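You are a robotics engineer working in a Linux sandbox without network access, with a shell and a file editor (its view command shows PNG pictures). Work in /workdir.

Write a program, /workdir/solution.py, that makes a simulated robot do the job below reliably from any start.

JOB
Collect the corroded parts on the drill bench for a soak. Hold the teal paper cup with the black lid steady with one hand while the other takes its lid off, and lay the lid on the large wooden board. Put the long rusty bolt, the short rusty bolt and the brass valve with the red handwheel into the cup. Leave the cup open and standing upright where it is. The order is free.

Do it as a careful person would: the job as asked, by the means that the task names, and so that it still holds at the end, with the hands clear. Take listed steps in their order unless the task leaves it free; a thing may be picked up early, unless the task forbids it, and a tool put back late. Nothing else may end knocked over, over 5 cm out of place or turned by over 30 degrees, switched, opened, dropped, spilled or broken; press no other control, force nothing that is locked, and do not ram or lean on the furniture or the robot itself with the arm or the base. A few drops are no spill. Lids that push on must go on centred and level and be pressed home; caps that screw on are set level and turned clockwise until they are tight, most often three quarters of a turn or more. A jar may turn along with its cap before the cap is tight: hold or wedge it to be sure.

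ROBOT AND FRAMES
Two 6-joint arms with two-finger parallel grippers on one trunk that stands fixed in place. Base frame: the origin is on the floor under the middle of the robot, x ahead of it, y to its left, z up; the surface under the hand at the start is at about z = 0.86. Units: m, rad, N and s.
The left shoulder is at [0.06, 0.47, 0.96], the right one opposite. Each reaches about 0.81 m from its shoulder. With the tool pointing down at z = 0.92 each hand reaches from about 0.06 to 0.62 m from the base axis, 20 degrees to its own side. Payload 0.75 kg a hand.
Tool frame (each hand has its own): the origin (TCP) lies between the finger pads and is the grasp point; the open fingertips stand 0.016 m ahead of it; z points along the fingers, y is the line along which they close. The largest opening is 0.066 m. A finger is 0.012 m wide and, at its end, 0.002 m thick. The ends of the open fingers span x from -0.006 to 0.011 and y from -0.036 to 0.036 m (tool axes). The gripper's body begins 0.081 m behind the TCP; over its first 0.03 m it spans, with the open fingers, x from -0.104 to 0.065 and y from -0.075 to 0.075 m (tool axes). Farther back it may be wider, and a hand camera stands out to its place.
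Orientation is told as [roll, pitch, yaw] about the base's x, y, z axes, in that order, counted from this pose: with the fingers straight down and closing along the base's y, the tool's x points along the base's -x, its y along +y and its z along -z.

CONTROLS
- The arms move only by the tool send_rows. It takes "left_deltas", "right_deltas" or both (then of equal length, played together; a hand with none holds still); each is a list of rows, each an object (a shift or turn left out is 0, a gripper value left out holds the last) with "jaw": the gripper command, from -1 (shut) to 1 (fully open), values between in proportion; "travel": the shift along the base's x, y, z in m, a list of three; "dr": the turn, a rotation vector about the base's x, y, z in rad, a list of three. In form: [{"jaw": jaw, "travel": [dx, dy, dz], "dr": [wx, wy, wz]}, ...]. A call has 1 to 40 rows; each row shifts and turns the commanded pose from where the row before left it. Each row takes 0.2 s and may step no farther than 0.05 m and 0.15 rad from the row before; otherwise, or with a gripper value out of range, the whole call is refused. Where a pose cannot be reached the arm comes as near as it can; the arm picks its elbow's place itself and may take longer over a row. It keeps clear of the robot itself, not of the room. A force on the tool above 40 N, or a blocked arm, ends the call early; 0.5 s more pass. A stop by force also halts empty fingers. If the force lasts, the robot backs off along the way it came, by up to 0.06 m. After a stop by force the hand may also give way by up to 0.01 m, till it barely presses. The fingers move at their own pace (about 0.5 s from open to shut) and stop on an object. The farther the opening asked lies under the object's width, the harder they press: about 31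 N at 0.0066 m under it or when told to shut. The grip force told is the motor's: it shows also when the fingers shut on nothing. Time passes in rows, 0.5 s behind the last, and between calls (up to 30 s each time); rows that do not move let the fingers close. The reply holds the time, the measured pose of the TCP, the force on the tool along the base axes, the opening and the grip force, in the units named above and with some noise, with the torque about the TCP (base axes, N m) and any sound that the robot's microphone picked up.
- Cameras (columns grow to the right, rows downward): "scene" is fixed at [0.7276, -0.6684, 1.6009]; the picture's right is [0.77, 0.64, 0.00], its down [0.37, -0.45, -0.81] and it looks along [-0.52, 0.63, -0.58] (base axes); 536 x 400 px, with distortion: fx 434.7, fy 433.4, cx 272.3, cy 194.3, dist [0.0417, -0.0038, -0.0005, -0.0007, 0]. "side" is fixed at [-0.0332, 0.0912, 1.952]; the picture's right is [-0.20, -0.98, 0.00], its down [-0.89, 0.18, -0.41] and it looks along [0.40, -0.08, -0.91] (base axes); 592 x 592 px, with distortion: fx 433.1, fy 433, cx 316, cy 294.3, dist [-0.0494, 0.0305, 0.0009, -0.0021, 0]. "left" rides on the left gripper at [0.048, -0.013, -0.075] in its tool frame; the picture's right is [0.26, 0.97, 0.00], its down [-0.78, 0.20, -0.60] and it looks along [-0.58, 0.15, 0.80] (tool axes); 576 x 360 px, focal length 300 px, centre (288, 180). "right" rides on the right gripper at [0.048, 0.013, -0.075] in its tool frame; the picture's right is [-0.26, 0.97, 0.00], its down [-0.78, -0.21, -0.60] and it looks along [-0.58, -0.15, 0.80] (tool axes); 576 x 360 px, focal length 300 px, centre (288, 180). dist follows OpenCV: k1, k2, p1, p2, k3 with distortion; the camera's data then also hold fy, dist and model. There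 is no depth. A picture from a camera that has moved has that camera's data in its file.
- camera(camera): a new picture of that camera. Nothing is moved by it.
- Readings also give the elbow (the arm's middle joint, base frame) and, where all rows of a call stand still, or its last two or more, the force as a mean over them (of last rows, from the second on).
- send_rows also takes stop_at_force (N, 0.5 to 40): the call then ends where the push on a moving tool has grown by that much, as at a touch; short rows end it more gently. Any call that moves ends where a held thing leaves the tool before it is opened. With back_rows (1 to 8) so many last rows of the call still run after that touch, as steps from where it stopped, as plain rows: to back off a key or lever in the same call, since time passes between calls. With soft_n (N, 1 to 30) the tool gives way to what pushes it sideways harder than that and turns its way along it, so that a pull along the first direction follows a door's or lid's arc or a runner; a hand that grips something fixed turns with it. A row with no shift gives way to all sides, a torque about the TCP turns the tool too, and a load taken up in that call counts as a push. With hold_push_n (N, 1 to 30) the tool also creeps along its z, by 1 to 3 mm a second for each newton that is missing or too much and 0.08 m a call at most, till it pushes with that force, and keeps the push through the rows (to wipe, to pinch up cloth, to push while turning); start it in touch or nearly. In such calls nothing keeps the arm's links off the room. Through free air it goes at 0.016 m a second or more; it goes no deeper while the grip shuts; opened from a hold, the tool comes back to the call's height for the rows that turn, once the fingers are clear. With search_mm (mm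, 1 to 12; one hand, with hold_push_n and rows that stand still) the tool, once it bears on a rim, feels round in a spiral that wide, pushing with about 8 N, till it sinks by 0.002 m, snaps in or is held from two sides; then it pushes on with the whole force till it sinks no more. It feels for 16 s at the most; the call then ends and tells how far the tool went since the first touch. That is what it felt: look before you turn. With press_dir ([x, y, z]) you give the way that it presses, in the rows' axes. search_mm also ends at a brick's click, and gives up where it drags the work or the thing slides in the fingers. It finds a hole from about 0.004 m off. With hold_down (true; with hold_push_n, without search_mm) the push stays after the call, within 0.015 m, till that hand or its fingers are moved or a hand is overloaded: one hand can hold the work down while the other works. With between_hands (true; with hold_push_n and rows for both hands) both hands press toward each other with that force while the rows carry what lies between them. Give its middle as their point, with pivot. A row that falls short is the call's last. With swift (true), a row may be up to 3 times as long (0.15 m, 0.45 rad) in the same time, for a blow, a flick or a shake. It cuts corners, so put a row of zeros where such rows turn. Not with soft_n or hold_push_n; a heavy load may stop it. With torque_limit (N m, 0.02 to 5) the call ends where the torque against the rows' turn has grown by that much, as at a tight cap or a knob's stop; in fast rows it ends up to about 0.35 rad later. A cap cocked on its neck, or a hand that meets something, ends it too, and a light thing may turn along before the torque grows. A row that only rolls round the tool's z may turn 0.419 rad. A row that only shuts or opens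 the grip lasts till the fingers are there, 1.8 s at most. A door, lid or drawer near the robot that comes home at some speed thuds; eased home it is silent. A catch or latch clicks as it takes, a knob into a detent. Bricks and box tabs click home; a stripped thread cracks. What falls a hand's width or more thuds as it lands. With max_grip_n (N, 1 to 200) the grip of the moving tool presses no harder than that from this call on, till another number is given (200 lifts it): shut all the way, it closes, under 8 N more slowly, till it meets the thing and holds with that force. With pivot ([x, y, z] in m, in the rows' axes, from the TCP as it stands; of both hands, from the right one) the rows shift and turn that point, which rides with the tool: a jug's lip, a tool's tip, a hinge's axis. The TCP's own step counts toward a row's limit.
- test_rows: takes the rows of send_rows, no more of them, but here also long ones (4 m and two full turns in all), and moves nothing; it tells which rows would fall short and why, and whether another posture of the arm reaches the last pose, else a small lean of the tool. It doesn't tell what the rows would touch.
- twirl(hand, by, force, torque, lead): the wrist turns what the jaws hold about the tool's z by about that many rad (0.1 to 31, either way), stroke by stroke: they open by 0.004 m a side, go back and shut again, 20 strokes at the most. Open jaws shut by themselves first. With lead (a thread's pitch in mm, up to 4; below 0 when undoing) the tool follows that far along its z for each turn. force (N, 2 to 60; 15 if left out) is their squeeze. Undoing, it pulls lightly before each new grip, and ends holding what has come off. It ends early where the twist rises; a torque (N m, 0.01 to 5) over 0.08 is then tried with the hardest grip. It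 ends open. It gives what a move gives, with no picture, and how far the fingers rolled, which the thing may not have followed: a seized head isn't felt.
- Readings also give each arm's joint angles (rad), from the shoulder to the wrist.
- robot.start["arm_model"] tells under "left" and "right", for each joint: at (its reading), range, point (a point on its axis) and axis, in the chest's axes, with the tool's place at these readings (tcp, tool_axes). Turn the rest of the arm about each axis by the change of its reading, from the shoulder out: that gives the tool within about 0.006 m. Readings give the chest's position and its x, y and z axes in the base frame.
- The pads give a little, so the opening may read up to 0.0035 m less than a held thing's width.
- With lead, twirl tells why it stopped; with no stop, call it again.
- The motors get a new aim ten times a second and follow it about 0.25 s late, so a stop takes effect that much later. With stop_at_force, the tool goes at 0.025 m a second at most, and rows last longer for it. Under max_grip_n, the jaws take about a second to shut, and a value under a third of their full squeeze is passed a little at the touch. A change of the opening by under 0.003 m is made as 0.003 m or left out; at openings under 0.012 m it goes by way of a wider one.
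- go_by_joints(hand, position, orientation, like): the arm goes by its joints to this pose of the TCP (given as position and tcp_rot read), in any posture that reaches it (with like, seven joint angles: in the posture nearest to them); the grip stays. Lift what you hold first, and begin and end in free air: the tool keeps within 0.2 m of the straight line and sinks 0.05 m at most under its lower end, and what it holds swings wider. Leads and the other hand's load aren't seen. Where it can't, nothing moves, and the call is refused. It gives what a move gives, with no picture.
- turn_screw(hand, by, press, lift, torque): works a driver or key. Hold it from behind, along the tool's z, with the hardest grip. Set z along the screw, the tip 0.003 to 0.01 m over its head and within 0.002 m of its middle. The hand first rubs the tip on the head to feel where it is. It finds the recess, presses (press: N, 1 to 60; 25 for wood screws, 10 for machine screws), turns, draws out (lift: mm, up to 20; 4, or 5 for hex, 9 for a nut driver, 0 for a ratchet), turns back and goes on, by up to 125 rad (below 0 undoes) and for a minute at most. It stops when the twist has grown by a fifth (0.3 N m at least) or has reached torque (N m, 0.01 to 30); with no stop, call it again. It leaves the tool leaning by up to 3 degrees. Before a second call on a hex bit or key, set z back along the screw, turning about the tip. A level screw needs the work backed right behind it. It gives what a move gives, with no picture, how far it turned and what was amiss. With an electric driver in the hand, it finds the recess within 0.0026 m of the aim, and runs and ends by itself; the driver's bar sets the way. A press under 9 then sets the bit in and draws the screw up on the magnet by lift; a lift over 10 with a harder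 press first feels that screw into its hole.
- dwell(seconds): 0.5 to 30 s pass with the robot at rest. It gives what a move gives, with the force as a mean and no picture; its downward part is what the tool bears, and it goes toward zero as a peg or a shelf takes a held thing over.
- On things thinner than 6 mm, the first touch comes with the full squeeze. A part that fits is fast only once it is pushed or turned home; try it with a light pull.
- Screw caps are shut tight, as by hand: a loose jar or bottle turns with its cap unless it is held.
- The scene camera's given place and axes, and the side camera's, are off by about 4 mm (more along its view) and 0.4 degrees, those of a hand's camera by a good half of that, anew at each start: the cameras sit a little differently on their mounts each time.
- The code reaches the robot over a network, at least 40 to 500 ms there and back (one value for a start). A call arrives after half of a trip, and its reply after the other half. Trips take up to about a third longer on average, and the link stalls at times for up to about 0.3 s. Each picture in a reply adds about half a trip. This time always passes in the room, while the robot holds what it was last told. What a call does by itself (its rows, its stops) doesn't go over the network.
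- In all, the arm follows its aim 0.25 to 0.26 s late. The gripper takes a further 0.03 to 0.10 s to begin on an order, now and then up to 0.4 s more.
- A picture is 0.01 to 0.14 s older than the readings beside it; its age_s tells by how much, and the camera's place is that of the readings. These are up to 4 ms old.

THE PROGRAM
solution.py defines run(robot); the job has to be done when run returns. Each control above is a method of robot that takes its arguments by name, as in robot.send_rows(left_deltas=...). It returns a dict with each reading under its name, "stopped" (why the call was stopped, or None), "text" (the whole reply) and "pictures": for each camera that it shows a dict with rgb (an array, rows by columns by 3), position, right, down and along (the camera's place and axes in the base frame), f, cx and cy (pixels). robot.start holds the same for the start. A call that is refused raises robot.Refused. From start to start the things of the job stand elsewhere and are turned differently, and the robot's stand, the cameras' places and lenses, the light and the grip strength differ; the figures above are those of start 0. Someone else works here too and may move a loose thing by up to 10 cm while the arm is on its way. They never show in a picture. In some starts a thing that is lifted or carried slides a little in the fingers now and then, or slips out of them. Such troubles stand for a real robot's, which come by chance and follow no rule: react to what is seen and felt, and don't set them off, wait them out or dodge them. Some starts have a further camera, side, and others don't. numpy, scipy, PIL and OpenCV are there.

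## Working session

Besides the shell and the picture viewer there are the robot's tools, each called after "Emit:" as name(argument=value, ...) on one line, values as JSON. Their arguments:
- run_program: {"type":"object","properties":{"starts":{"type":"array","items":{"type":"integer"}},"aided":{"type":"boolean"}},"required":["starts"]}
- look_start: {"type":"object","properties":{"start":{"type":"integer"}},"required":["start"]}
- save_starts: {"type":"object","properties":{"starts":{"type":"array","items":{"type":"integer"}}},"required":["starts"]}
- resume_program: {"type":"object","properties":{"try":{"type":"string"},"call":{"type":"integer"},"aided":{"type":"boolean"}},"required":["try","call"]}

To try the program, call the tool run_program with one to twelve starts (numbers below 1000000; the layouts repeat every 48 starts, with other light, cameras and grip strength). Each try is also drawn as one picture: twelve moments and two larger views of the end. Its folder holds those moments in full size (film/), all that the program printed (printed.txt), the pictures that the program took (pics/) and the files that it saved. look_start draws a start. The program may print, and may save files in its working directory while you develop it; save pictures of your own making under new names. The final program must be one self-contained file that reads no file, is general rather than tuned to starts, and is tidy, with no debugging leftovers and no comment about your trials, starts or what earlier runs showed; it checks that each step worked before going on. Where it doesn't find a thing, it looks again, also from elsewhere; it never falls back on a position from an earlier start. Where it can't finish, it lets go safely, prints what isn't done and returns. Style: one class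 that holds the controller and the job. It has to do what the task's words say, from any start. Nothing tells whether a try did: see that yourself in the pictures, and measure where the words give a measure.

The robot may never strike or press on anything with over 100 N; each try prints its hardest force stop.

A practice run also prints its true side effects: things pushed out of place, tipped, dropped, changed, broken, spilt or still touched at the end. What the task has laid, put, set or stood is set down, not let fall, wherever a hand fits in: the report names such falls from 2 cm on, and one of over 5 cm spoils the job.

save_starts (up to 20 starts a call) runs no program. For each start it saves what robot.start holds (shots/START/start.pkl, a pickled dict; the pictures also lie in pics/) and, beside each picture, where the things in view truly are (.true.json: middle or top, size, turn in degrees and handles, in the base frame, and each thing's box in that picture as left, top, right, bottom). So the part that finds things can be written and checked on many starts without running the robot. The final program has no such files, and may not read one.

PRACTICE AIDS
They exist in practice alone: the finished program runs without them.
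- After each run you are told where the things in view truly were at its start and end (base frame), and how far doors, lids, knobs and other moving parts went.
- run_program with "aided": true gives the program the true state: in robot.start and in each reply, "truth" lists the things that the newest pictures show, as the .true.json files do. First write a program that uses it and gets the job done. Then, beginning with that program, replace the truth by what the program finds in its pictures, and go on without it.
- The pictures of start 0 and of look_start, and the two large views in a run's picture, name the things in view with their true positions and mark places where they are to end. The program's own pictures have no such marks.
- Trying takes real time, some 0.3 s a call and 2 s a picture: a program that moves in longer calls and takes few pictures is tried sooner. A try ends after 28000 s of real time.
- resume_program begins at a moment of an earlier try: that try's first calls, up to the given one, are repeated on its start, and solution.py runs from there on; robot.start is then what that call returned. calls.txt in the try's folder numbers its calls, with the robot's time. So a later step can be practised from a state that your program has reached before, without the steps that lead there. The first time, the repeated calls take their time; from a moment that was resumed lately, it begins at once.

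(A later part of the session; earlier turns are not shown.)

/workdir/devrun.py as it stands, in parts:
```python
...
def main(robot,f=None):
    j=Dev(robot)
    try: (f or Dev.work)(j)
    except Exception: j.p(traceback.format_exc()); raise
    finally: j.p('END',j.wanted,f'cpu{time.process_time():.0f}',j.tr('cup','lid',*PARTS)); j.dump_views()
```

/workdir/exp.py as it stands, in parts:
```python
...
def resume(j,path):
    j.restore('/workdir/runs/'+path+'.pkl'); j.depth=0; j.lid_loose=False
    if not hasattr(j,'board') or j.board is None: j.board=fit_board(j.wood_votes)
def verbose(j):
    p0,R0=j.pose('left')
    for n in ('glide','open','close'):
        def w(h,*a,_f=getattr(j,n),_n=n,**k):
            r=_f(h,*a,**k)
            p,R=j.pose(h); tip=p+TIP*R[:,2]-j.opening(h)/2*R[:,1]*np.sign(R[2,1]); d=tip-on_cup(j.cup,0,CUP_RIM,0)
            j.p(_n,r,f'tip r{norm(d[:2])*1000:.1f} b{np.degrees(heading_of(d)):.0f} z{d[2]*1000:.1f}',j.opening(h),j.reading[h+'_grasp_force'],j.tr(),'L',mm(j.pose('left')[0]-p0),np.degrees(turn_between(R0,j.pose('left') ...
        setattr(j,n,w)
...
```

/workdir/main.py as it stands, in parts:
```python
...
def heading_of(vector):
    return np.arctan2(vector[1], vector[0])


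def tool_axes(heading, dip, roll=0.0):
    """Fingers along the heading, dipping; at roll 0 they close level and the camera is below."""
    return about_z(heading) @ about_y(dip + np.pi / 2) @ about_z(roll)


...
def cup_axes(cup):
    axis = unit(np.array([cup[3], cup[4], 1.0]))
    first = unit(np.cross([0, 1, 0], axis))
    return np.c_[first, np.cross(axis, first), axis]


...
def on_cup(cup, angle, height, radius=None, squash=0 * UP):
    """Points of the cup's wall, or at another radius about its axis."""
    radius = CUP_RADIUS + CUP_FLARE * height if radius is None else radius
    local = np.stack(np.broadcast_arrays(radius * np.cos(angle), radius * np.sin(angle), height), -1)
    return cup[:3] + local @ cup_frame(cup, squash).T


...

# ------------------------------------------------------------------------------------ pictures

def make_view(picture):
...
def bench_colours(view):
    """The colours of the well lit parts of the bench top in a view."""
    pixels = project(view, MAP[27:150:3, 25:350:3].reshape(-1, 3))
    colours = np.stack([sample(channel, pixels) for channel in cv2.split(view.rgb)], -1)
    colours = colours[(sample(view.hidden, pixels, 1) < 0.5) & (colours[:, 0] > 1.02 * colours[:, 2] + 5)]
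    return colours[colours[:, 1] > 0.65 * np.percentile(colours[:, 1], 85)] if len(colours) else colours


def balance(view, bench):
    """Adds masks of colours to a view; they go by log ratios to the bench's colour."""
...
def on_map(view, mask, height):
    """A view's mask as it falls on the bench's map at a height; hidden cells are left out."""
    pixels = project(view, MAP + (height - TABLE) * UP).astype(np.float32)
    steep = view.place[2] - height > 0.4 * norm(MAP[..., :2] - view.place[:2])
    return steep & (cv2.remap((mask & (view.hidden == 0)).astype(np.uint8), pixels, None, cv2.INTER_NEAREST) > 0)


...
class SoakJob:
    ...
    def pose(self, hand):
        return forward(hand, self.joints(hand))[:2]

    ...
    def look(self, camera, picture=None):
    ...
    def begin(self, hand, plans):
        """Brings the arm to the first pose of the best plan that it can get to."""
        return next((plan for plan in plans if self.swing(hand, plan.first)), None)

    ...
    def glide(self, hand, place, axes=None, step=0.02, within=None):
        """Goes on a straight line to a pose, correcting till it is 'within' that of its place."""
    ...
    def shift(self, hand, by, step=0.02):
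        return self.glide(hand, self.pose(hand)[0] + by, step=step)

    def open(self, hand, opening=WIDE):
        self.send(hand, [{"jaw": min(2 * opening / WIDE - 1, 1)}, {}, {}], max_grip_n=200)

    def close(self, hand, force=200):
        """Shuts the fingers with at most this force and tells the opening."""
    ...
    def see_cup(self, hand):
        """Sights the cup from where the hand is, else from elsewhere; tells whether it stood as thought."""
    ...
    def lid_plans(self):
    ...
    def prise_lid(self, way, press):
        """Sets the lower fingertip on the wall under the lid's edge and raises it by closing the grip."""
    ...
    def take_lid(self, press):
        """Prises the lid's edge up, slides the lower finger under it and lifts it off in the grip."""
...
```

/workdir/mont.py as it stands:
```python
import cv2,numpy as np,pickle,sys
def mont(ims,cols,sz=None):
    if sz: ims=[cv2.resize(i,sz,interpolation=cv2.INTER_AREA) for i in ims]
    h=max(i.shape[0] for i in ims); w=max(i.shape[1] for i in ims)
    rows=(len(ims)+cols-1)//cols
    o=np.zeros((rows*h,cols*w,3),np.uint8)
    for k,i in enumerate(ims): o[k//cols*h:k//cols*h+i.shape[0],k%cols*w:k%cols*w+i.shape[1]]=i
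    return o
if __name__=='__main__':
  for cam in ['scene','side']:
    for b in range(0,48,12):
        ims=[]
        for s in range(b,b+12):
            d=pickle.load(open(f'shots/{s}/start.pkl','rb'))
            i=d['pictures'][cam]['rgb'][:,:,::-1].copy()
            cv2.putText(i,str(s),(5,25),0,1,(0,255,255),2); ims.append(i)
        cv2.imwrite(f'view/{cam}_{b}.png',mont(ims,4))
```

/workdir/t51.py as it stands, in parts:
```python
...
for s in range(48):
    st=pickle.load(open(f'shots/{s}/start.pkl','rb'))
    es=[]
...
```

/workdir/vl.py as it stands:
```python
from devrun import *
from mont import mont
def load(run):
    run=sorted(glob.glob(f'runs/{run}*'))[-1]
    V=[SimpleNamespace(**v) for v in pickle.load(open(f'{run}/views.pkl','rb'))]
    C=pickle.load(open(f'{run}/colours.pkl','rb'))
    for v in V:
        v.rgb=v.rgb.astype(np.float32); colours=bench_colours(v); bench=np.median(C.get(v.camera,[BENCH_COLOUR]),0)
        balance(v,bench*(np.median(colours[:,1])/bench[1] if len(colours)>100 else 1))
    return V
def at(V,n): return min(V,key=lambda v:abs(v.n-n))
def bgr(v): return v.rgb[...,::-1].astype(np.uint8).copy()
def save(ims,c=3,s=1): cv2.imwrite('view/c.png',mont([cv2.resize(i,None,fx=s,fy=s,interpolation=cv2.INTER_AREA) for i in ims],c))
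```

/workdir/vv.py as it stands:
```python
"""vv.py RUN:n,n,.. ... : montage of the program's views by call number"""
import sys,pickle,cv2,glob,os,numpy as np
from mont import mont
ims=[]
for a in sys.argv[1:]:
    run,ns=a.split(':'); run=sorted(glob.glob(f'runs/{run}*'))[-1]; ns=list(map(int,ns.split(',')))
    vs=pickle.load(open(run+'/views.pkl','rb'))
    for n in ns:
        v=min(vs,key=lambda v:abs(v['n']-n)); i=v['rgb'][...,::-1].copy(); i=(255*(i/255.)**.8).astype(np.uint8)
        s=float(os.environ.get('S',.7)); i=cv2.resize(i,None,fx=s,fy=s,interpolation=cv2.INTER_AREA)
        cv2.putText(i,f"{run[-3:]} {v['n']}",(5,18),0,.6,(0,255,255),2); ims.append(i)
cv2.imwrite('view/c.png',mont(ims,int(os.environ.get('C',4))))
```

```bash
cd /workdir && grep -h "drill" runs/04[2-4]*/log.txt runs/039*/log.txt runs/036*/log.txt | cut -c1-120; cat > t52.py <<'EOF'
from vl import *
import json
def edge_evidence(view):
    lit=view.bench&(view.light>-.35)
    bench,other=on_map(view,lit,TABLE),on_map(view,~lit&~view.wood&~view.teal,TABLE)
    return (bench[3:53]&bench[8:58]&other[:50])[:,:280].sum(1)
def best(e): return MAP[np.convolve(e,[1,1,1,1,1],'same').argmax(),0,0]+.006
out=[]
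for s in range(48):
    st=pickle.load(open(f'shots/{s}/start.pkl','rb')); e=0
    for cam in st['pictures']:
        v=make_view(st['pictures'][cam]); c=bench_colours(v); u=c[c.max(1)<250]
        if len(c)<20: continue
        balance(v,np.median(u if len(u)>20 else c,0)); e=e+edge_evidence(v)
    out.append(f"{s}:{best(e)*1000:.0f}({e.max()})")
print(' '.join(out))
for run in sorted(glob.glob('runs/04[24]*')+glob.glob('runs/039*')+glob.glob('runs/036*')):
    V=load(run[5:])[:14]; E=[edge_evidence(v) for v in V]
    print(run,[f'{best(e)*1000:.0f}' if e.max()>20 else '-' for e in E],round(best(sum(E))*1000),sum(E).max())
EOF
python t52.py
```

```text
 57    77 drill [590,570,0,590,570,0] [0.59, 0.555, 1.041]
 62    92 drill [590,450,0,590,450,0] [0.59, 0.455, 1.041]
 62    75 drill [600,660,0,600,660,0] [0.59, 0.655, 1.041]
128   157 drill [550,500,0,550,500,0] [0.54, 0.505, 1.041]
 57    83 drill [590,570,0,590,570,0] [0.59, 0.555, 1.041]
 62    92 drill [590,450,0,590,450,0] [0.59, 0.455, 1.041]
 54    74 drill [600,650,0,600,660,0] [0.59, 0.655, 1.041]
128   159 drill [550,500,0,550,500,0] [0.54, 0.505, 1.041]
 47    74 drill [600,440,0,600,450,0] [0.59, 0.455, 1.041]
 48    72 drill [540,510,0,540,510,0] [0.54, 0.505, 1.041]
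 45    63 drill [590,570,0,590,570,0] [0.59, 0.555, 1.041]
 47    75 drill [590,450,0,590,450,0] [0.59, 0.455, 1.041]
 48    70 drill [550,720,0,550,720,0] [0.54, 0.705, 1.041]
 54    64 drill [550,500,0,550,500,0] [0.54, 0.505, 1.041]
0:290(99) 1:242(97) 2:294(153) 3:234(175) 4:290(110) 5:238(199) 6:290(284) 7:298(166) 8:238(225) 9:298(179) 10:290(302) 11:342(169) 12:238(245) 13:298(206) 14:242(136) 15:250(250) 16:286(117) 17:246(129) 18:294(317) 19:290(159) 20:234(191) 21:290(138) 22:302(140) 23:298(140) 24:238(189) 25:242(158) 26:238(204) 27:234(231) 28:290(282) 29:222(123) 30:250(197) 31:286(260) 32:238(92) 33:294(324) 34:238(234) 35:286(349) 36:342(326) 37:246(106) 38:250(111) 39:286(119) 40:286(193) 41:242(332) 42:254(197) 43:298(244) 44:242(155) 45:238(136) 46:234(191) 47:242(264)
runs/036_start1 ['242', '250', '-', '-', '-', '-', '-', '-', '-', '-', '282', '-', '246', '250'] 246 251
runs/036_start17 ['242', '250', '-', '-', '-', '-', '-', '-', '-', '-', '282', '-', '246', '250'] 246 251
runs/039_start100 ['306', '290', '-', '282', '-', '-', '250', '254', '-', '-', '-', '286', '306', '290'] 306 237
runs/039_start101 ['238', '238', '382', '-', '-', '-', '-', '-', '-', '-', '294', '-', '242', '282'] 242 191
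runs/039_start102 ['286', '294', '-', '-', '286', '-', '234', '-', '286', '290', '282', '262', '286', '290'] 290 559
runs/039_start103 ['206', '282', '-', '-', '-', '-', '250', '230', '-', '-', '290', '286', '290', '282'] 286 290
runs/042_start102 ['286', '294', '-', '-', '286', '-', '226', '-', '286', '290', '282', '254', '286', '290'] 290 553
runs/042_start103 ['206', '282', '-', '-', '-', '-', '254', '230', '-', '-', '290', '286', '290', '282'] 286 281
runs/042_start106 ['290', '290', '-', '-', '-', '-', '-', '-', '-', '290', '294', '290', '290', '302'] 290 363
runs/042_start113 ['218', '238', '246', '-', '-', '-', '-', '-', '-', '278', '-', '-', '242', '238'] 242 430
runs/044_start102 ['286', '294', '-', '-', '286', '-', '226', '-', '286', '290', '282', '262', '286', '290'] 290 559
runs/044_start103 ['206', '282', '-', '-', '-', '-', '254', '230', '-', '-', '290', '286', '290', '282'] 286 284
runs/044_start106 ['290', '290', '-', '-', '-', '-', '-', '-', '-', '290', '294', '-', '294', '290'] 294 371
runs/044_start113 ['218', '238', '246', '-', '-', '-', '-', '-', '-', '278', '-', '-', '242', '238'] 242 429
```

```bash
cd /workdir && sed -n '/<prepare/,$p' runs/044_start102/log.txt | grep -vE "notice [a-z]* w0.[0-9]*$|<rest" | sed -E 's/  +/ /g' | cut -c1-190 | head -40; grep -hE "inhand lid|<take_lid|closed r.*lid" runs/04[24]*/log.txt runs/039*/log.txt | sed -E 's/  +/ /g' | cut -c1-170; ls runs/044_start102/*.pkl
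```

```text
 57 83 <prepare() True from 0 cup[383,197,941]y81t0 lid[383,197,1032]y81t0
 57 83 drill [590,570,0,590,570,0] [0.59, 0.555, 1.041]
 64 92 sight left True False 1.0 [380,198,941] [ 0. -0.] cup[383,197,941]y81t0
 66 95 sight left True False 1.0 [380,198,941] [-0. -0.] cup[383,197,941]y81t0
 71 101 sight left True False 1.0 [380,198,941] [-0. -0.] cup[383,197,941]y81t0
 76 109 closed l [368,204,887] F [1. 0. 4.] op 0.0581 12.5 cup[384,197,941]y80t0 lid[384,197,1032]y80t0
 77 110 <hold_cup() True from 57 cup[384,197,941]y80t0 lid[384,197,1032]y80t0
 86 123 closed l [347,167,887] F [ 0. -2. -3.] op 0.0583 13.0 cup[362,160,941]y80t0 lid[362,160,1032]y80t0
 87 124 <regrip_cup() True from 81 cup[362,161,942]y80t0 lid[362,161,1032]y80t0
 87 124 <move_cup(..) True from 77 cup[362,161,942]y80t0 lid[362,161,1032]y80t0
 91 128 sight right True False 0.89 [360,161,941] [-0.1 0. ] cup[363,160,942]y80t0
 95 134 sight right True False 0.92 [360,161,941] [-0.1 0. ] cup[363,160,942]y80t0
 95 134 <calibrate(right,2) True from 87 
 95 134 cal left [ 1.08 -0.06 0.01 -1.79 1.56 1.23] [-0.8 -2.3 5.4] sd [0.16 0.11 0.09 0.05 0.05 0.18] [0.3 0.2 0.5]
 95 134 cal right [ 1.46 0.06 -0.04 -2.65 -1.04 -0.1 ] [-1.2 2.3 1.6] sd [0.07 0.12 0.17 0.07 0.04 0.19] [0.3 0.3 0.6]
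 95 134 <bring_cup_in_reach() True from 77 cup[363,160,942]y80t0 lid[363,160,1033]y80t0
100 140 sight right True False 0.86 [360,161,941] [-0.1 0. ] cup[363,159,941]y80t0
112 156 NOTE send_rows ['heard: pop']
117 167 inhand lid send_rows [19,9,55] op 0.0 16.7 dip 13 xup 0.01 t 1
118 168 closed r [359,139,1051] F [-3. -6. 3.] op 0.0 16.9 cup[363,159,941]y80t1 lid[386,187,1030]y85t1
119 170 inhand lid send_rows [20,44,73] op 0.0 16.9 dip 13 xup 0.01 t 1
119 170 <take_lid(0) False from 95 cup[363,159,941]y80t0 lid[386,187,1030]y85t1
119 170 <open_cup() False from 77 cup[363,159,941]y80t0 lid[386,187,1030]y85t1
133 190 closed l [370,206,887] F [ 2. -1. -1.] op 0.0578 11.8 cup[386,200,942]y81t0 lid[408,226,1031]y86t0
134 191 <regrip_cup() True from 128 cup[385,200,943]y81t1 lid[407,226,1032]y86t1
134 191 <move_cup([array([0.3823, 0.1982])]) True from 124 cup[385,200,943]y81t1 lid[407,226,1032]y86t1
138 199 sight left True False 1.0 [383,201,941] [-0. -0.1] cup[385,200,941]y81t0
138 199 <release_cup() None from 134 cup[385,200,941]y81t0 lid[408,225,1030]y86t0
139 199 sight left True False 1.0 [383,201,941] [ 0. -0.1] cup[385,200,941]y81t0
144 206 <leave_cup() True from 119 cup[385,200,941]y81t0 lid[408,225,1030]y86t0
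144 206 END ['long bolt', 'short bolt', 'valve'] cpu20 cup[385,200,941]y81t0 lid[408,225,1030]y86t0 long bolt[412,29,868]y-146t3 short bolt[445,-244,868]y69t4 valve[554,-187,888]y105t0
 91 127 inhand lid send_rows [4,7,46] op 0.0162 7.4 dip 12 xup 0.01 t 21
 92 128 closed r [378,173,1057] F [ -9. -15. 1.] op 0.0162 8.6 cup[385,195,941]y80t0 lid[389,215,1042]y80t21
 93 130 <take_lid(0) True from 73 cup[385,195,941]y80t0 lid[388,206,1080]y80t21
100 142 inhand lid send_rows [5,2,47] op 0.0154 8.7 dip 26 xup -0.0 t 27
102 149 <take_lid(0) False from 77 cup[459,90,942]y-113t3 lid[463,94,1032]y-113t3
126 184 inhand lid send_rows [0,-1,43] op 0.0152 8.7 dip 13 xup 0.0 t 12
127 185 closed r [444,72,1052] F [-7. -9. 2.] op 0.0152 8.4 cup[457,89,945]y-113t1 lid[475,100,1041]y-118t12
127 185 <take_lid(0.001) True from 107 cup[457,89,945]y-113t1 lid[475,100,1041]y-118t12
129 193 inhand lid send_rows [-5,-2,45] op 0.0152 8.4 dip 9 xup 0.79 t 126
130 195 inhand lid go_by_joints [-7,6,43] op 0.0152 8.6 dip 7 xup -0.92 t 112
131 202 inhand lid send_rows [-1,-1,47] op 0.0152 8.8 dip 26 xup 0.02 t 27
114 151 inhand lid send_rows [-4,-1,45] op 0.0155 8.4 dip 13 xup 0.01 t 12
115 152 closed r [456,141,1051] F [-12. -14. 1.] op 0.0155 8.6 cup[459,168,941]y46t0 lid[463,184,1042]y44t12
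116 154 <take_lid(0) True from 96 cup[459,168,941]y46t0 lid[460,174,1079]y44t12
183 236 inhand lid send_rows [8,0,39] op 0.0154 8.5 dip 13 xup -0.01 t 13
184 237 closed r [474,119,1053] F [-13. -15. 0.] op 0.0154 8.7 cup[470,145,946]y135t0 lid[470,157,1044]y133t13
185 240 <take_lid(0) True from 164 cup[470,145,946]y135t0 lid[469,147,1083]y132t13
117 167 inhand lid send_rows [19,9,55] op 0.0 16.7 dip 13 xup 0.01 t 1
118 168 closed r [359,139,1051] F [-3. -6. 3.] op 0.0 16.9 cup[363,159,941]y80t1 lid[386,187,1030]y85t1
119 170 inhand lid send_rows [20,44,73] op 0.0 16.9 dip 13 xup 0.01 t 1
119 170 <take_lid(0) False from 95 cup[363,159,941]y80t0 lid[386,187,1030]y85t1
103 152 inhand lid send_rows [-4,5,46] op 0.016 9.3 dip 13 xup 0.0 t 19
104 153 closed r [439,66,1055] F [ -7. -11. 0.] op 0.016 10.1 cup[456,83,941]y-111t1 lid[471,95,1039]y-107t19
105 156 <take_lid(0) True from 82 cup[456,83,941]y-111t1 lid[464,88,1078]y-107t19
113 160 inhand lid send_rows [3,-6,51] op 0.0163 8.6 dip 12 xup 0.0 t 23
114 161 closed r [433,98,1056] F [-4. -7. 3.] op 0.0163 8.5 cup[438,127,941]y45t0 lid[443,146,1039]y41t23
115 163 <take_lid(0) True from 93 cup[438,127,941]y45t0 lid[441,137,1076]y42t23
184 243 inhand lid send_rows [9,-1,46] op 0.0154 7.8 dip 12 xup -0.01 t 13
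185 244 closed r [477,79,1053] F [-12. -11. 2.] op 0.0154 8.1 cup[472,104,941]y137t0 lid[474,124,1042]y138t13
186 247 <take_lid(0) True from 165 cup[472,104,941]y137t0 lid[473,114,1079]y138t13
 76 122 closed r [465,126,1057] F [-1. -1. 3.] op 0.0156 8.5 cup[476,148,941]y-111t0 lid[485,171,1046]y-114t12
 77 124 <take_lid(0) True from 59 cup[476,148,941]y-111t0 lid[481,162,1084]y-114t12
 84 127 closed r [284,174,1053] F [-1. -5. 2.] op 0.0155 8.2 cup[285,191,941]y23t0 lid[286,213,1045]y25t12
 85 130 <take_lid(0) True from 64 cup[285,191,941]y23t0 lid[285,202,1084]y25t12
 85 117 <take_lid(0) False from 62 cup[386,196,942]y81t1 lid[387,199,1032]y82t2
105 146 closed r [378,172,1054] F [ -5. -11. 3.] op 0.0154 8.5 cup[385,194,941]y81t0 lid[384,191,1049]y77t12
106 149 <take_lid(0.001) True from 89 cup[385,194,941]y81t0 lid[383,181,1087]y76t13
 91 137 closed r [448,67,1053] F [ -7. -11. 1.] op 0.0156 8.6 cup[456,88,950]y-112t2 lid[465,107,1043]y-112t12
 92 140 <take_lid(0) True from 67 cup[456,88,951]y-113t2 lid[460,98,1081]y-112t13
runs/044_start102/colours.pkl
runs/044_start102/prep.pkl
runs/044_start102/snap119.pkl
runs/044_start102/snap77.pkl
runs/044_start102/snap95.pkl
runs/044_start102/views.pkl
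```

```bash
cd /workdir && cat > solution.py <<'EOF'
import sys; sys.path.insert(0,'/workdir'); from exp import *
def f(j):
    resume(j,'044_start102/snap95'); verbose(j)
    j.take_lid(0)
def run(robot): main(robot,f)
EOF
sed -n 92,120p runs/044_start102/calls.txt | tr '\n' ';'
```

```text
92 131.5 s go_by_joints;93 133.3 s go_by_joints;94 134.4 s dwell;95 134.5 s camera;96 136.0 s send_rows;97 137.8 s go_by_joints;98 139.2 s go_by_joints;99 140.3 s dwell;100 140.4 s camera;101 142.6 s send_rows;102 143.6 s send_rows;103 145.2 s send_rows;104 146.2 s send_rows;105 147.2 s send_rows;106 148.2 s send_rows;107 149.7 s send_rows;108 151.1 s send_rows;109 152.3 s send_rows;110 153.5 s send_rows;111 154.7 s send_rows;112 156.3 s send_rows;113 157.8 s send_rows;114 159.2 s send_rows;115 160.8 s send_rows;116 163.4 s send_rows;117 166.7 s send_rows;118 167.5 s send_rows;119 170.1 s send_rows;120 171.7 s go_by_joints;
```

Emit:
resume_program(try="044_start102", call=95, aided=true)

```text
start 102: the program ran to its end; ended at 169 s after 23 calls; force stops 0; side effects: coffee cup is still touched; coffee cup/cap is still touched; picture: runs/045_start102/film.png
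truly, at the start (base frame, m): paper coffee cup middle [0.383, 0.197, 0.941], turned 81.0 degrees; long rusty bolt middle [0.412, 0.029, 0.868], turned -146.0 degrees; short rusty bolt middle [0.445, -0.244, 0.868], turned 69.0 degrees; tarnished brass valve middle [0.554, -0.187, 0.888], turned 105.0 degrees; drill vise screw middle [0.453, 0.555, 1.07], turned to -0.0 degrees (shut 0.0, open 2520.0); drill vise jaw middle [0.53, 0.555, 1.069], slid to -0.0 (shut 0.0, open 0.028); drill press chuck middle [0.585, 0.555, 1.212], turned to 0.0 degrees (shut 0.0, open 360.0); cup lid middle [0.383, 0.197, 1.032], turned 81.0 degrees; drill press table middle [0.59, 0.555, 1.041], slid to 0.06 (shut 0.0, open 0.08); drill press feed lever middle [0.62, 0.469, 1.33], turned to -0.0 degrees (shut 0.0, open 160.0); pine block middle [0.55, -0.331, 0.875], turned 0.0 degrees; table crank middle [0.72, 0.483, 1.068], turned to -0.0 degrees (shut -2160.0, open 720.0)
truly, at the end (base frame, m): paper coffee cup middle [0.363, 0.16, 0.942], turned 80.0 degrees; long rusty bolt middle [0.412, 0.029, 0.868], turned -146.0 degrees; short rusty bolt middle [0.445, -0.244, 0.868], turned 69.0 degrees; tarnished brass valve middle [0.554, -0.187, 0.888], turned 105.0 degrees; cup lid middle [0.36, 0.149, 1.085], turned 89.0 degrees; spring clamp middle [0.296, -0.005, 0.711], turned 0.0 degrees; oak board middle [0.65, 0.0, 0.875], turned 0.0 degrees; spring clamp middle [0.296, -0.13, 0.711], turned 0.0 degrees; drill vise screw middle [0.453, 0.555, 1.07], turned to -0.0 degrees (shut 0.0, open 2520.0)
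truly, parts that move: drill vise screw turns from 0 (shut) to 2520 (open) degrees: -0 at the start, -0 to -0 on the way, -0 at the end; drill vise jaw slides from 0 (shut) to 28 (open) mm: -0 at the start, -0 to -0 on the way, -0 at the end; drill press chuck turns from 0 (shut) to 360 (open) degrees: 0 at the start, 0 to 0 on the way, 0 at the end; drill press table slides from 0 (shut) to 80 (open) mm: 60 at the start, 60 to 60 on the way, 60 at the end; drill press feed lever turns from 0 (shut) to 160 (open) degrees: -0 at the start, -0 to -0 on the way, -0 at the end; table crank turns from -2160 (shut) to 720 (open) degrees: -0 at the start, -0 to -0 on the way, -0 at the end; belt cover turns from 0 (shut) to 100 (open) degrees: -0 at the start, -0 to -0 on the way, -0 at the end
```

```bash
cd /workdir && sed -E 's/  +/ /g' runs/045_start102/log.txt | cut -c1-170
```

```text
 96 136 open None tip r129.0 b-96 z-14.0 0.0659 0.0 cup[363,159,942]y80t0 lid[363,160,1033]y80t0 L [0,0,0] [ 0. -0. -0.] 0.0581
100 140 sight right True False 0.85 [360,161,941] [-0.1 0. ] cup[363,159,941]y80t0
103 144 glide True tip r56.8 b-99 z-9.0 0.0659 0.2 cup[363,159,941]y80t0 lid[363,159,1032]y80t0 L [0,0,0] [ 0. -0. -0.] 0.0581
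105 147 glide True tip r43.7 b-99 z-6.8 0.0659 0.0 cup[363,159,941]y80t0 lid[363,159,1032]y80t0 L [0,0,0] [ 0. 0. -0.] 0.0581
106 148 open None tip r42.6 b-99 z-2.9 0.0581 0.1 cup[363,159,941]y80t0 lid[363,159,1032]y80t0 L [0,0,0] [ 0. 0. -0.] 0.0581
107 150 open None tip r42.2 b-99 z-1.2 0.054 0.1 cup[363,159,941]y80t0 lid[363,159,1032]y80t0 L [0,0,-1] [ 0.1 -0. -0. ] 0.0581
108 151 open None tip r41.1 b-99 z1.4 0.0502 0.0 cup[363,159,941]y80t0 lid[363,159,1032]y80t0 L [0,0,-1] [-0.1 0. 0.1] 0.0581
109 152 open None tip r40.7 b-99 z1.8 0.0462 0.4 cup[363,159,941]y80t0 lid[363,160,1032]y80t1 L [0,0,-1] [-0.2 0.1 0.1] 0.0581
110 154 open None tip r40.4 b-99 z2.2 0.0421 0.0 cup[363,160,941]y80t1 lid[363,161,1032]y80t1 L [0,-1,-1] [-0.1 0. 0. ] 0.0581
111 156 NOTE send_rows ['heard: pop']
111 156 open None tip r39.5 b-99 z4.1 0.0381 0.0 cup[363,160,942]y80t1 lid[363,162,1032]y80t3 L [0,-1,0] [-0.1 -0. -0. ] 0.0581
112 157 open None tip r38.5 b-99 z8.6 0.0302 0.1 cup[363,160,942]y80t1 lid[363,162,1036]y80t5 L [0,0,0] [-0.1 0. 0.1] 0.0581
113 158 glide True tip r34.8 b-99 z8.4 0.0302 0.1 cup[363,160,941]y80t1 lid[357,151,1034]y81t12 L [0,-1,-1] [ 0. 0. -0.] 0.0581
114 160 glide True tip r27.6 b-97 z9.6 0.0302 0.1 cup[363,160,941]y80t1 lid[359,153,1035]y83t15 L [0,-1,-1] [ 0. 0. -0.] 0.0581
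115 162 glide True tip r10.3 b-94 z12.0 0.0302 0.0 cup[363,159,941]y80t1 lid[362,158,1040]y88t29 L [0,-1,-1] [ 0. -0. -0.] 0.0581
116 165 inhand lid send_rows [1,0,21] op 0.0154 8.5 dip 12 xup 0.01 t 12
117 166 closed r [358,139,1053] F [ -7. -12. 2.] op 0.0154 8.4 cup[363,160,942]y80t1 lid[362,159,1048]y89t12
117 166 close 0.0154 tip r7.8 b-90 z19.7 0.0154 8.4 cup[363,160,942]y80t1 lid[362,159,1048]y89t12 L [0,0,-1] [0. 0. 0.] 0.0581
118 169 glide True tip r17.5 b-96 z56.7 0.0154 8.2 cup[363,160,942]y80t1 lid[360,149,1085]y89t13 L [0,-1,-1] [-0. 0. 0.] 0.0581
118 169 <take_lid(0) True from 95 cup[363,160,942]y80t1 lid[360,149,1085]y89t13
118 169 END ['long bolt', 'short bolt', 'valve'] cpu1 cup[363,160,942]y80t1 lid[360,149,1085]y89t13 long bolt[412,29,868]y-146t3 short bolt[445,-244,868]y69t4 valve[554,-
```

```bash
cd /workdir && cat > solution.py <<'EOF'
import sys; sys.path.insert(0,'/workdir'); from exp import *
def by_lid(j,way,radius,up,dip,opening):
    axes = cup_axes(j.cup) @ tool_axes(way.heading, dip, way.roll)
    tip = on_cup(j.cup, way.heading + np.pi, CUP_RIM + up, radius)
    return tip - TIP * axes[:, 2] + opening / 2 * axes[:, 1] * np.sign(axes[2, 1]), axes
def f(j):
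    resume(j,'044_start102/snap95'); verbose(j)
    j.open('right'); way=j.begin('right',j.lid_plans()); j.see_cup('right')
    j.prise_lid(way,0)
    j.open('right',.05); j.glide('right',*by_lid(j,way,.075,-.005,LID_DIP,.05),step=.005); j.look('right')
    j.glide('right',*by_lid(j,way,.075,.04,.5,0)); j.close('right',10)
    j.glide('right',*by_lid(j,way,.005,.03,.5,0),step=.01,within=.002); j.look('right')
    j.glide('right',*by_lid(j,way,.005,.021,.5,0),step=.003,within=.001)
    j.glide('right',*by_lid(j,way,.005,.017,.5,0),step=.003)
    for r in (.012,.02,.028): j.glide('right',*by_lid(j,way,r,.017,.5,0),step=.003)
    j.look('right')
    j.glide('right',*by_lid(j,way,.035,.04,.5,0),step=.005)
    j.glide('right',*by_lid(j,way,.1,.04,LID_DIP,0)); j.open('right',.045)
    j.glide('right',*by_lid(j,way,.1,-.012,LID_DIP,.045)); j.look('right')
    j.glide('right',*by_lid(j,way,.05,-.012,LID_DIP,.045),step=.006,within=.002)
    j.close('right',10); j.shift('right',.04*UP); j.look('right')
def run(robot): main(robot,f)
EOF
```

```text
(no output)
```

Emit:
resume_program(try="044_start102", call=95, aided=true)

```text
start 102: the program ran to its end; ended at 197 s after 46 calls; force stops 0; side effects: coffee cup is still touched; picture: runs/046_start102/film.png
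truly, at the start (base frame, m): paper coffee cup middle [0.383, 0.197, 0.941], turned 81.0 degrees; long rusty bolt middle [0.412, 0.029, 0.868], turned -146.0 degrees; short rusty bolt middle [0.445, -0.244, 0.868], turned 69.0 degrees; tarnished brass valve middle [0.554, -0.187, 0.888], turned 105.0 degrees; drill vise screw middle [0.453, 0.555, 1.07], turned to -0.0 degrees (shut 0.0, open 2520.0); drill vise jaw middle [0.53, 0.555, 1.069], slid to -0.0 (shut 0.0, open 0.028); drill press chuck middle [0.585, 0.555, 1.212], turned to 0.0 degrees (shut 0.0, open 360.0); cup lid middle [0.383, 0.197, 1.032], turned 81.0 degrees; drill press table middle [0.59, 0.555, 1.041], slid to 0.06 (shut 0.0, open 0.08); drill press feed lever middle [0.62, 0.469, 1.33], turned to -0.0 degrees (shut 0.0, open 160.0); pine block middle [0.55, -0.331, 0.875], turned 0.0 degrees; table crank middle [0.72, 0.483, 1.068], turned to -0.0 degrees (shut -2160.0, open 720.0)
truly, at the end (base frame, m): paper coffee cup middle [0.362, 0.159, 0.941], turned 80.0 degrees; long rusty bolt middle [0.412, 0.029, 0.868], turned -146.0 degrees; short rusty bolt middle [0.445, -0.244, 0.868], turned 69.0 degrees; tarnished brass valve middle [0.554, -0.187, 0.888], turned 105.0 degrees; cup lid middle [0.362, 0.16, 1.033], turned 80.0 degrees; spring clamp middle [0.296, -0.005, 0.711], turned 0.0 degrees; oak board middle [0.65, 0.0, 0.875], turned 0.0 degrees; spring clamp middle [0.296, -0.13, 0.711], turned 0.0 degrees; drill vise screw middle [0.453, 0.555, 1.07], turned to -0.0 degrees (shut 0.0, open 2520.0)
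truly, parts that move: drill vise screw turns from 0 (shut) to 2520 (open) degrees: -0 at the start, -0 to -0 on the way, -0 at the end; drill vise jaw slides from 0 (shut) to 28 (open) mm: -0 at the start, -0 to -0 on the way, -0 at the end; drill press chuck turns from 0 (shut) to 360 (open) degrees: 0 at the start, 0 to 0 on the way, 0 at the end; drill press table slides from 0 (shut) to 80 (open) mm: 60 at the start, 60 to 60 on the way, 60 at the end; drill press feed lever turns from 0 (shut) to 160 (open) degrees: -0 at the start, -0 to -0 on the way, -0 at the end; table crank turns from -2160 (shut) to 720 (open) degrees: -0 at the start, -0 to -0 on the way, -0 at the end
```

```bash
cd /workdir && sed -E 's/  +/ /g; s/ L \[.*//' runs/046_start102/log.txt | cut -c1-170 | tail -n +9
```

```text
110 153 open None tip r40.5 b-98 z2.3 0.0424 0.4 cup[363,159,941]y80t1 lid[363,161,1032]y80t1
111 155 NOTE send_rows ['heard: pop']
111 155 open None tip r39.5 b-98 z3.8 0.0383 0.1 cup[363,160,942]y80t1 lid[363,162,1032]y80t3
112 156 open None tip r38.5 b-97 z8.2 0.0302 0.1 cup[363,160,942]y80t1 lid[363,162,1036]y81t5
113 158 open None tip r40.8 b-98 z-2.4 0.0502 0.1 cup[363,160,942]y80t1 lid[363,161,1034]y81t1
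114 160 glide True tip r74.5 b-98 z-5.4 0.0502 0.1 cup[363,160,942]y80t1 lid[363,161,1034]y81t1
116 162 glide True tip r87.7 b-98 z15.1 0.0502 0.1 cup[363,160,941]y80t1 lid[363,161,1034]y81t1
118 167 closed r [348,73,1068] F [-6. -8. -2.] op 0.0 0.1 cup[363,160,941]y80t1 lid[363,161,1034]y81t1
118 167 close 0.0 tip r74.7 b-98 z37.5 0.0 0.1 cup[363,160,941]y80t1 lid[363,161,1034]y81t1
121 171 glide True tip r4.5 b-104 z29.8 0.0 0.1 cup[363,159,941]y80t1 lid[363,161,1034]y81t1
125 175 glide True tip r5.5 b-92 z21.2 0.0 0.1 cup[363,159,941]y80t1 lid[363,160,1033]y81t1
126 176 glide True tip r5.0 b-95 z20.7 0.0 0.2 cup[363,159,941]y80t1 lid[363,161,1033]y81t1
127 178 NOTE send_rows ['heard: snap']
127 178 glide True tip r12.1 b-110 z21.2 0.0 0.0 cup[362,159,941]y80t0 lid[362,159,1033]y80t0
128 179 glide True tip r20.6 b-102 z21.2 0.0 0.0 cup[362,158,941]y80t0 lid[362,158,1033]y80t0
129 181 glide True tip r28.8 b-98 z20.9 0.0 0.0 cup[362,158,941]y80t0 lid[362,157,1033]y80t1
131 183 glide True tip r35.7 b-96 z38.2 0.0 0.0 cup[362,158,941]y80t0 lid[363,157,1033]y80t0
132 184 glide True tip r100.8 b-99 z42.8 0.0 0.1 cup[362,158,941]y80t0 lid[363,158,1033]y80t0
133 186 open None tip r105.8 b-98 z20.9 0.0454 0.1 cup[362,158,941]y80t0 lid[362,158,1033]y80t0
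134 187 glide True tip r99.8 b-99 z-13.4 0.0454 0.0 cup[362,158,941]y80t0 lid[362,158,1033]y80t0
137 191 glide True tip r49.9 b-98 z-13.6 0.0454 0.0 cup[362,158,941]y80t0 lid[362,158,1033]y80t0
138 195 inhand lid send_rows [2,-7,60] op 0.0 18.9 dip 12 xup 0.01 t 0
139 196 closed r [352,101,1039] F [ 3. 4. -4.] op 0.0 19.7 cup[362,159,941]y80t1 lid[362,160,1033]y80t0
139 196 close 0.0 tip r45.1 b-98 z13.2 0.0 19.7 cup[362,159,941]y80t1 lid[362,160,1033]y80t0
140 197 inhand lid send_rows [2,29,68] op 0.0 19.5 dip 12 xup 0.01 t 0
140 197 glide True tip r45.5 b-99 z50.0 0.0 19.5 cup[362,159,941]y80t1 lid[362,160,1033]y80t0
141 197 END ['long bolt', 'short bolt', 'valve'] cpu1 cup[362,159,941]y80t1 lid[362,160,1033]y80t0 long bolt[412,29,868]y-146t3 short bolt[445,-244,868]y69t4 valve[554,-1
```

```bash
cd /workdir && cat > solution.py <<'EOF'
import sys; sys.path.insert(0,'/workdir'); from exp import *
def f(j):
    resume(j,'044_start102/snap95'); verbose(j)
    j.open('right'); way=j.begin('right',j.lid_plans()); j.see_cup('right')
    j.prise_lid(way,0)
    o=j.close('right',10); j.look('right')
    j.glide('right',*j.by_lid(way,.042,.024,0,o),step=.004)
    j.glide('right',*j.by_lid(way,.064,.022,0,o),step=.004); j.look('right')
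    j.glide('right',*j.by_lid(way,.064,.014,0,o),step=.004,within=.002)
    j.open('right',.035); j.open('right',.06); j.look('right')
    j.glide('right',*j.by_lid(way,.05,-.008,0,.06),step=.004,within=.002); j.look('right')
    j.close('right',10); j.shift('right',.04*UP); j.look('right')
def run(robot): main(robot,f)
EOF
```

```text
(no output)
```

Emit:
resume_program(try="044_start102", call=95, aided=true)

```text
start 102: the program ran to its end; ended at 176 s after 31 calls; force stops 0; side effects: coffee cup is still touched; picture: runs/047_start102/film.png
truly, at the start (base frame, m): paper coffee cup middle [0.383, 0.197, 0.941], turned 81.0 degrees; long rusty bolt middle [0.412, 0.029, 0.868], turned -146.0 degrees; short rusty bolt middle [0.445, -0.244, 0.868], turned 69.0 degrees; tarnished brass valve middle [0.554, -0.187, 0.888], turned 105.0 degrees; drill vise screw middle [0.453, 0.555, 1.07], turned to -0.0 degrees (shut 0.0, open 2520.0); drill vise jaw middle [0.53, 0.555, 1.069], slid to -0.0 (shut 0.0, open 0.028); drill press chuck middle [0.585, 0.555, 1.212], turned to 0.0 degrees (shut 0.0, open 360.0); cup lid middle [0.383, 0.197, 1.032], turned 81.0 degrees; drill press table middle [0.59, 0.555, 1.041], slid to 0.06 (shut 0.0, open 0.08); drill press feed lever middle [0.62, 0.469, 1.33], turned to -0.0 degrees (shut 0.0, open 160.0); pine block middle [0.55, -0.331, 0.875], turned 0.0 degrees; table crank middle [0.72, 0.483, 1.068], turned to -0.0 degrees (shut -2160.0, open 720.0)
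truly, at the end (base frame, m): paper coffee cup middle [0.363, 0.159, 0.941], turned 80.0 degrees; long rusty bolt middle [0.412, 0.029, 0.868], turned -146.0 degrees; short rusty bolt middle [0.445, -0.244, 0.868], turned 69.0 degrees; tarnished brass valve middle [0.554, -0.187, 0.888], turned 105.0 degrees; cup lid middle [0.366, 0.177, 1.03], turned 82.0 degrees; spring clamp middle [0.296, -0.005, 0.711], turned 0.0 degrees; oak board middle [0.65, 0.0, 0.875], turned 0.0 degrees; spring clamp middle [0.296, -0.13, 0.711], turned 0.0 degrees; drill vise screw middle [0.453, 0.555, 1.07], turned to -0.0 degrees (shut 0.0, open 2520.0)
truly, parts that move: drill vise screw turns from 0 (shut) to 2520 (open) degrees: -0 at the start, -0 to -0 on the way, -0 at the end; drill vise jaw slides from 0 (shut) to 28 (open) mm: -0 at the start, -0 to -0 on the way, -0 at the end; drill press chuck turns from 0 (shut) to 360 (open) degrees: 0 at the start, 0 to 0 on the way, 0 at the end; drill press table slides from 0 (shut) to 80 (open) mm: 60 at the start, 60 to 60 on the way, 60 at the end; drill press feed lever turns from 0 (shut) to 160 (open) degrees: -0 at the start, -0 to -0 on the way, -0 at the end; table crank turns from -2160 (shut) to 720 (open) degrees: -0 at the start, -0 to -0 on the way, -0 at the end
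```

```bash
cd /workdir && sed -E 's/  +/ /g; s/ L \[.*//' runs/047_start102/log.txt | cut -c1-170 | tail -n +9
```

```text
109 152 open None tip r42.3 b-97 z7.7 0.0421 0.0 cup[363,159,942]y80t1 lid[363,161,1035]y81t4
110 156 inhand lid send_rows [2,11,74] op 0.0 25.8 dip 12 xup 0.0 t 1
111 157 closed r [353,108,1057] F [ 6. 8. -4.] op 0.0 26.2 cup[363,159,942]y80t1 lid[366,177,1030]y82t1
111 157 close 0.0 tip r37.8 b-97 z31.1 0.0 26.2 cup[363,159,942]y80t1 lid[366,177,1030]y82t1
113 159 glide True tip r43.1 b-99 z23.6 0.0 26.4 cup[363,159,941]y80t1 lid[366,177,1030]y82t1
114 161 inhand lid send_rows [4,-4,98] op 0.0 25.8 dip 12 xup 0.0 t 1
114 161 glide True tip r64.4 b-99 z21.4 0.0 25.8 cup[363,159,941]y80t1 lid[366,177,1030]y82t1
116 162 glide True tip r64.7 b-98 z13.1 0.0 25.6 cup[363,159,941]y80t1 lid[366,177,1030]y82t1
117 164 open None tip r68.7 b-98 z-4.9 0.0351 0.1 cup[363,159,941]y80t1 lid[366,177,1030]y82t1
118 165 open None tip r71.5 b-98 z-18.0 0.0599 0.1 cup[363,159,941]y80t1 lid[366,177,1030]y82t1
121 168 glide True tip r49.3 b-99 z-8.3 0.0599 0.2 cup[363,159,941]y80t1 lid[366,177,1030]y82t1
124 174 closed r [350,103,1048] F [ 4. 6. -3.] op 0.0005 0.1 cup[363,159,941]y80t1 lid[366,177,1030]y82t1
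124 174 close 0.0005 tip r43.0 b-101 z21.9 0.0005 0.1 cup[363,159,941]y80t1 lid[366,177,1030]y82t1
125 176 glide True tip r42.7 b-101 z59.8 0.0005 0.1 cup[363,159,941]y80t1 lid[366,177,1030]y82t1
126 176 END ['long bolt', 'short bolt', 'valve'] cpu1 cup[363,159,941]y80t1 lid[366,177,1030]y82t1 long bolt[412,29,868]y-146t3 short bolt[445,-244,868]y69t4 valve[554,-1
```

```bash
cd /workdir && cat > solution.py <<'EOF'
import sys; sys.path.insert(0,'/workdir'); from exp import *
def by_lid(j,way,radius,up,dip,opening):
    axes = cup_axes(j.cup) @ tool_axes(way.heading, dip, way.roll)
    tip = on_cup(j.cup, way.heading + np.pi, CUP_RIM + up, radius)
    return tip - TIP * axes[:, 2] + opening / 2 * axes[:, 1] * np.sign(axes[2, 1]), axes
def f(j):
    resume(j,'044_start102/snap119'); verbose(j); j.lid_loose=True
    R=j.pose('right')[1]; way=SimpleNamespace(heading=heading_of(R[:,2]),roll=np.pi/2)
    if np.sum(tool_axes(way.heading,.2,way.roll)*R)<2: way.roll*=-1
    j.glide('right',*by_lid(j,way,.05,.06,.4,0)); j.open('right'); j.look('right'); j.close('right',10)
    j.glide('right',*by_lid(j,way,-.022,.03,.4,0),step=.01,within=.002)
    j.glide('right',*by_lid(j,way,-.022,.021,.4,0),step=.003,within=.001)
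    j.glide('right',*by_lid(j,way,-.022,.016,.4,0),step=.003)
    for r in np.arange(-.014,.03,.008):
        j.glide('right',*by_lid(j,way,r,.016,.4,0),step=.003)
        if not j.lid_loose: break
    j.glide('right',*by_lid(j,way,.05,.06,.4,0)); j.open('right'); j.look('right')
def run(robot): main(robot,f)
EOF
```

```text
(no output)
```

Emit:
resume_program(try="044_start102", call=119, aided=true)

```text
start 102: the program ran to its end; ended at 200 s after 20 calls; force stops 0; side effects: coffee cup is still touched; picture: runs/048_start102/film.png
truly, at the start (base frame, m): paper coffee cup middle [0.383, 0.197, 0.941], turned 81.0 degrees; long rusty bolt middle [0.412, 0.029, 0.868], turned -146.0 degrees; short rusty bolt middle [0.445, -0.244, 0.868], turned 69.0 degrees; tarnished brass valve middle [0.554, -0.187, 0.888], turned 105.0 degrees; drill vise screw middle [0.453, 0.555, 1.07], turned to -0.0 degrees (shut 0.0, open 2520.0); drill vise jaw middle [0.53, 0.555, 1.069], slid to -0.0 (shut 0.0, open 0.028); drill press chuck middle [0.585, 0.555, 1.212], turned to 0.0 degrees (shut 0.0, open 360.0); cup lid middle [0.383, 0.197, 1.032], turned 81.0 degrees; drill press table middle [0.59, 0.555, 1.041], slid to 0.06 (shut 0.0, open 0.08); drill press feed lever middle [0.62, 0.469, 1.33], turned to -0.0 degrees (shut 0.0, open 160.0); pine block middle [0.55, -0.331, 0.875], turned 0.0 degrees; table crank middle [0.72, 0.483, 1.068], turned to -0.0 degrees (shut -2160.0, open 720.0)
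truly, at the end (base frame, m): paper coffee cup middle [0.363, 0.159, 0.941], turned 80.0 degrees; long rusty bolt middle [0.412, 0.029, 0.868], turned -146.0 degrees; short rusty bolt middle [0.445, -0.244, 0.868], turned 69.0 degrees; tarnished brass valve middle [0.554, -0.187, 0.888], turned 105.0 degrees; cup lid middle [0.383, 0.173, 1.03], turned 87.0 degrees; spring clamp middle [0.296, -0.005, 0.711], turned 0.0 degrees; oak board middle [0.65, 0.0, 0.875], turned 0.0 degrees; spring clamp middle [0.296, -0.13, 0.711], turned 0.0 degrees; drill vise screw middle [0.453, 0.555, 1.07], turned to -0.0 degrees (shut 0.0, open 2520.0)
truly, parts that move: drill vise screw turns from 0 (shut) to 2520 (open) degrees: -0 at the start, -0 to -0 on the way, -0 at the end; drill vise jaw slides from 0 (shut) to 28 (open) mm: -0 at the start, -0 to -0 on the way, -0 at the end; drill press chuck turns from 0 (shut) to 360 (open) degrees: 0 at the start, 0 to 0 on the way, 0 at the end; drill press table slides from 0 (shut) to 80 (open) mm: 60 at the start, 60 to 60 on the way, 60 at the end; drill press feed lever turns from 0 (shut) to 160 (open) degrees: -0 at the start, -0 to -0 on the way, -0 at the end; table crank turns from -2160 (shut) to 720 (open) degrees: -0 at the start, -0 to -0 on the way, -0 at the end
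```

```bash
cd /workdir && sed -E 's/  +/ /g; s/ L \[.*//' runs/048_start102/log.txt | cut -c1-170; S=.8 C=4 python vv.py 048:122,140 047:112,119
```

```text
120 171 glide True tip r50.6 b-99 z60.7 0.0 17.1 cup[363,159,941]y80t0 lid[386,187,1030]y85t1
121 173 open None tip r65.4 b-99 z28.6 0.0659 0.1 cup[363,159,941]y80t0 lid[386,187,1030]y85t1
124 180 closed r [351,94,1090] F [ 5. 9. -1.] op 0.0005 0.1 cup[363,159,941]y80t0 lid[386,187,1030]y85t0
124 180 close 0.0005 tip r52.8 b-98 z61.4 0.0005 0.1 cup[363,159,941]y80t0 lid[386,187,1030]y85t0
128 185 glide True tip r21.8 b77 z27.8 0.0005 0.0 cup[363,159,941]y80t0 lid[386,187,1030]y85t0
129 187 glide True tip r21.6 b81 z20.2 0.0005 0.0 cup[363,159,941]y80t0 lid[386,187,1030]y85t0
130 188 glide True tip r22.5 b84 z18.8 0.0003 0.0 cup[363,159,941]y80t1 lid[385,188,1030]y85t1
131 189 glide True tip r13.0 b84 z19.0 0.0003 0.0 cup[363,159,941]y80t0 lid[384,179,1030]y85t1
132 191 glide True tip r5.9 b84 z19.0 0.0003 0.0 cup[363,159,941]y80t0 lid[383,172,1031]y85t1
133 192 glide True tip r2.8 b-124 z18.6 0.0003 0.1 cup[363,159,941]y80t0 lid[382,171,1034]y86t11
134 194 glide True tip r11.2 b-96 z17.5 0.0005 0.1 cup[363,159,941]y80t0 lid[380,170,1037]y88t21
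135 195 glide True tip r18.5 b-96 z15.9 0.0005 0.0 cup[363,159,941]y80t0 lid[380,170,1037]y89t21
136 196 glide True tip r25.7 b-97 z16.0 0.0005 0.1 cup[363,159,941]y80t0 lid[383,173,1030]y87t0
137 198 glide True tip r51.9 b-98 z61.7 0.0005 0.1 cup[363,159,941]y80t0 lid[383,173,1030]y87t0
138 199 open None tip r65.5 b-98 z31.1 0.0659 0.1 cup[363,159,941]y80t0 lid[383,173,1030]y87t0
139 199 END ['long bolt', 'short bolt', 'valve'] cpu1 cup[363,159,941]y80t0 lid[383,173,1030]y87t0 long bolt[412,29,868]y-146t3 short bolt[445,-244,868]y69t4 valve[554,-1
```

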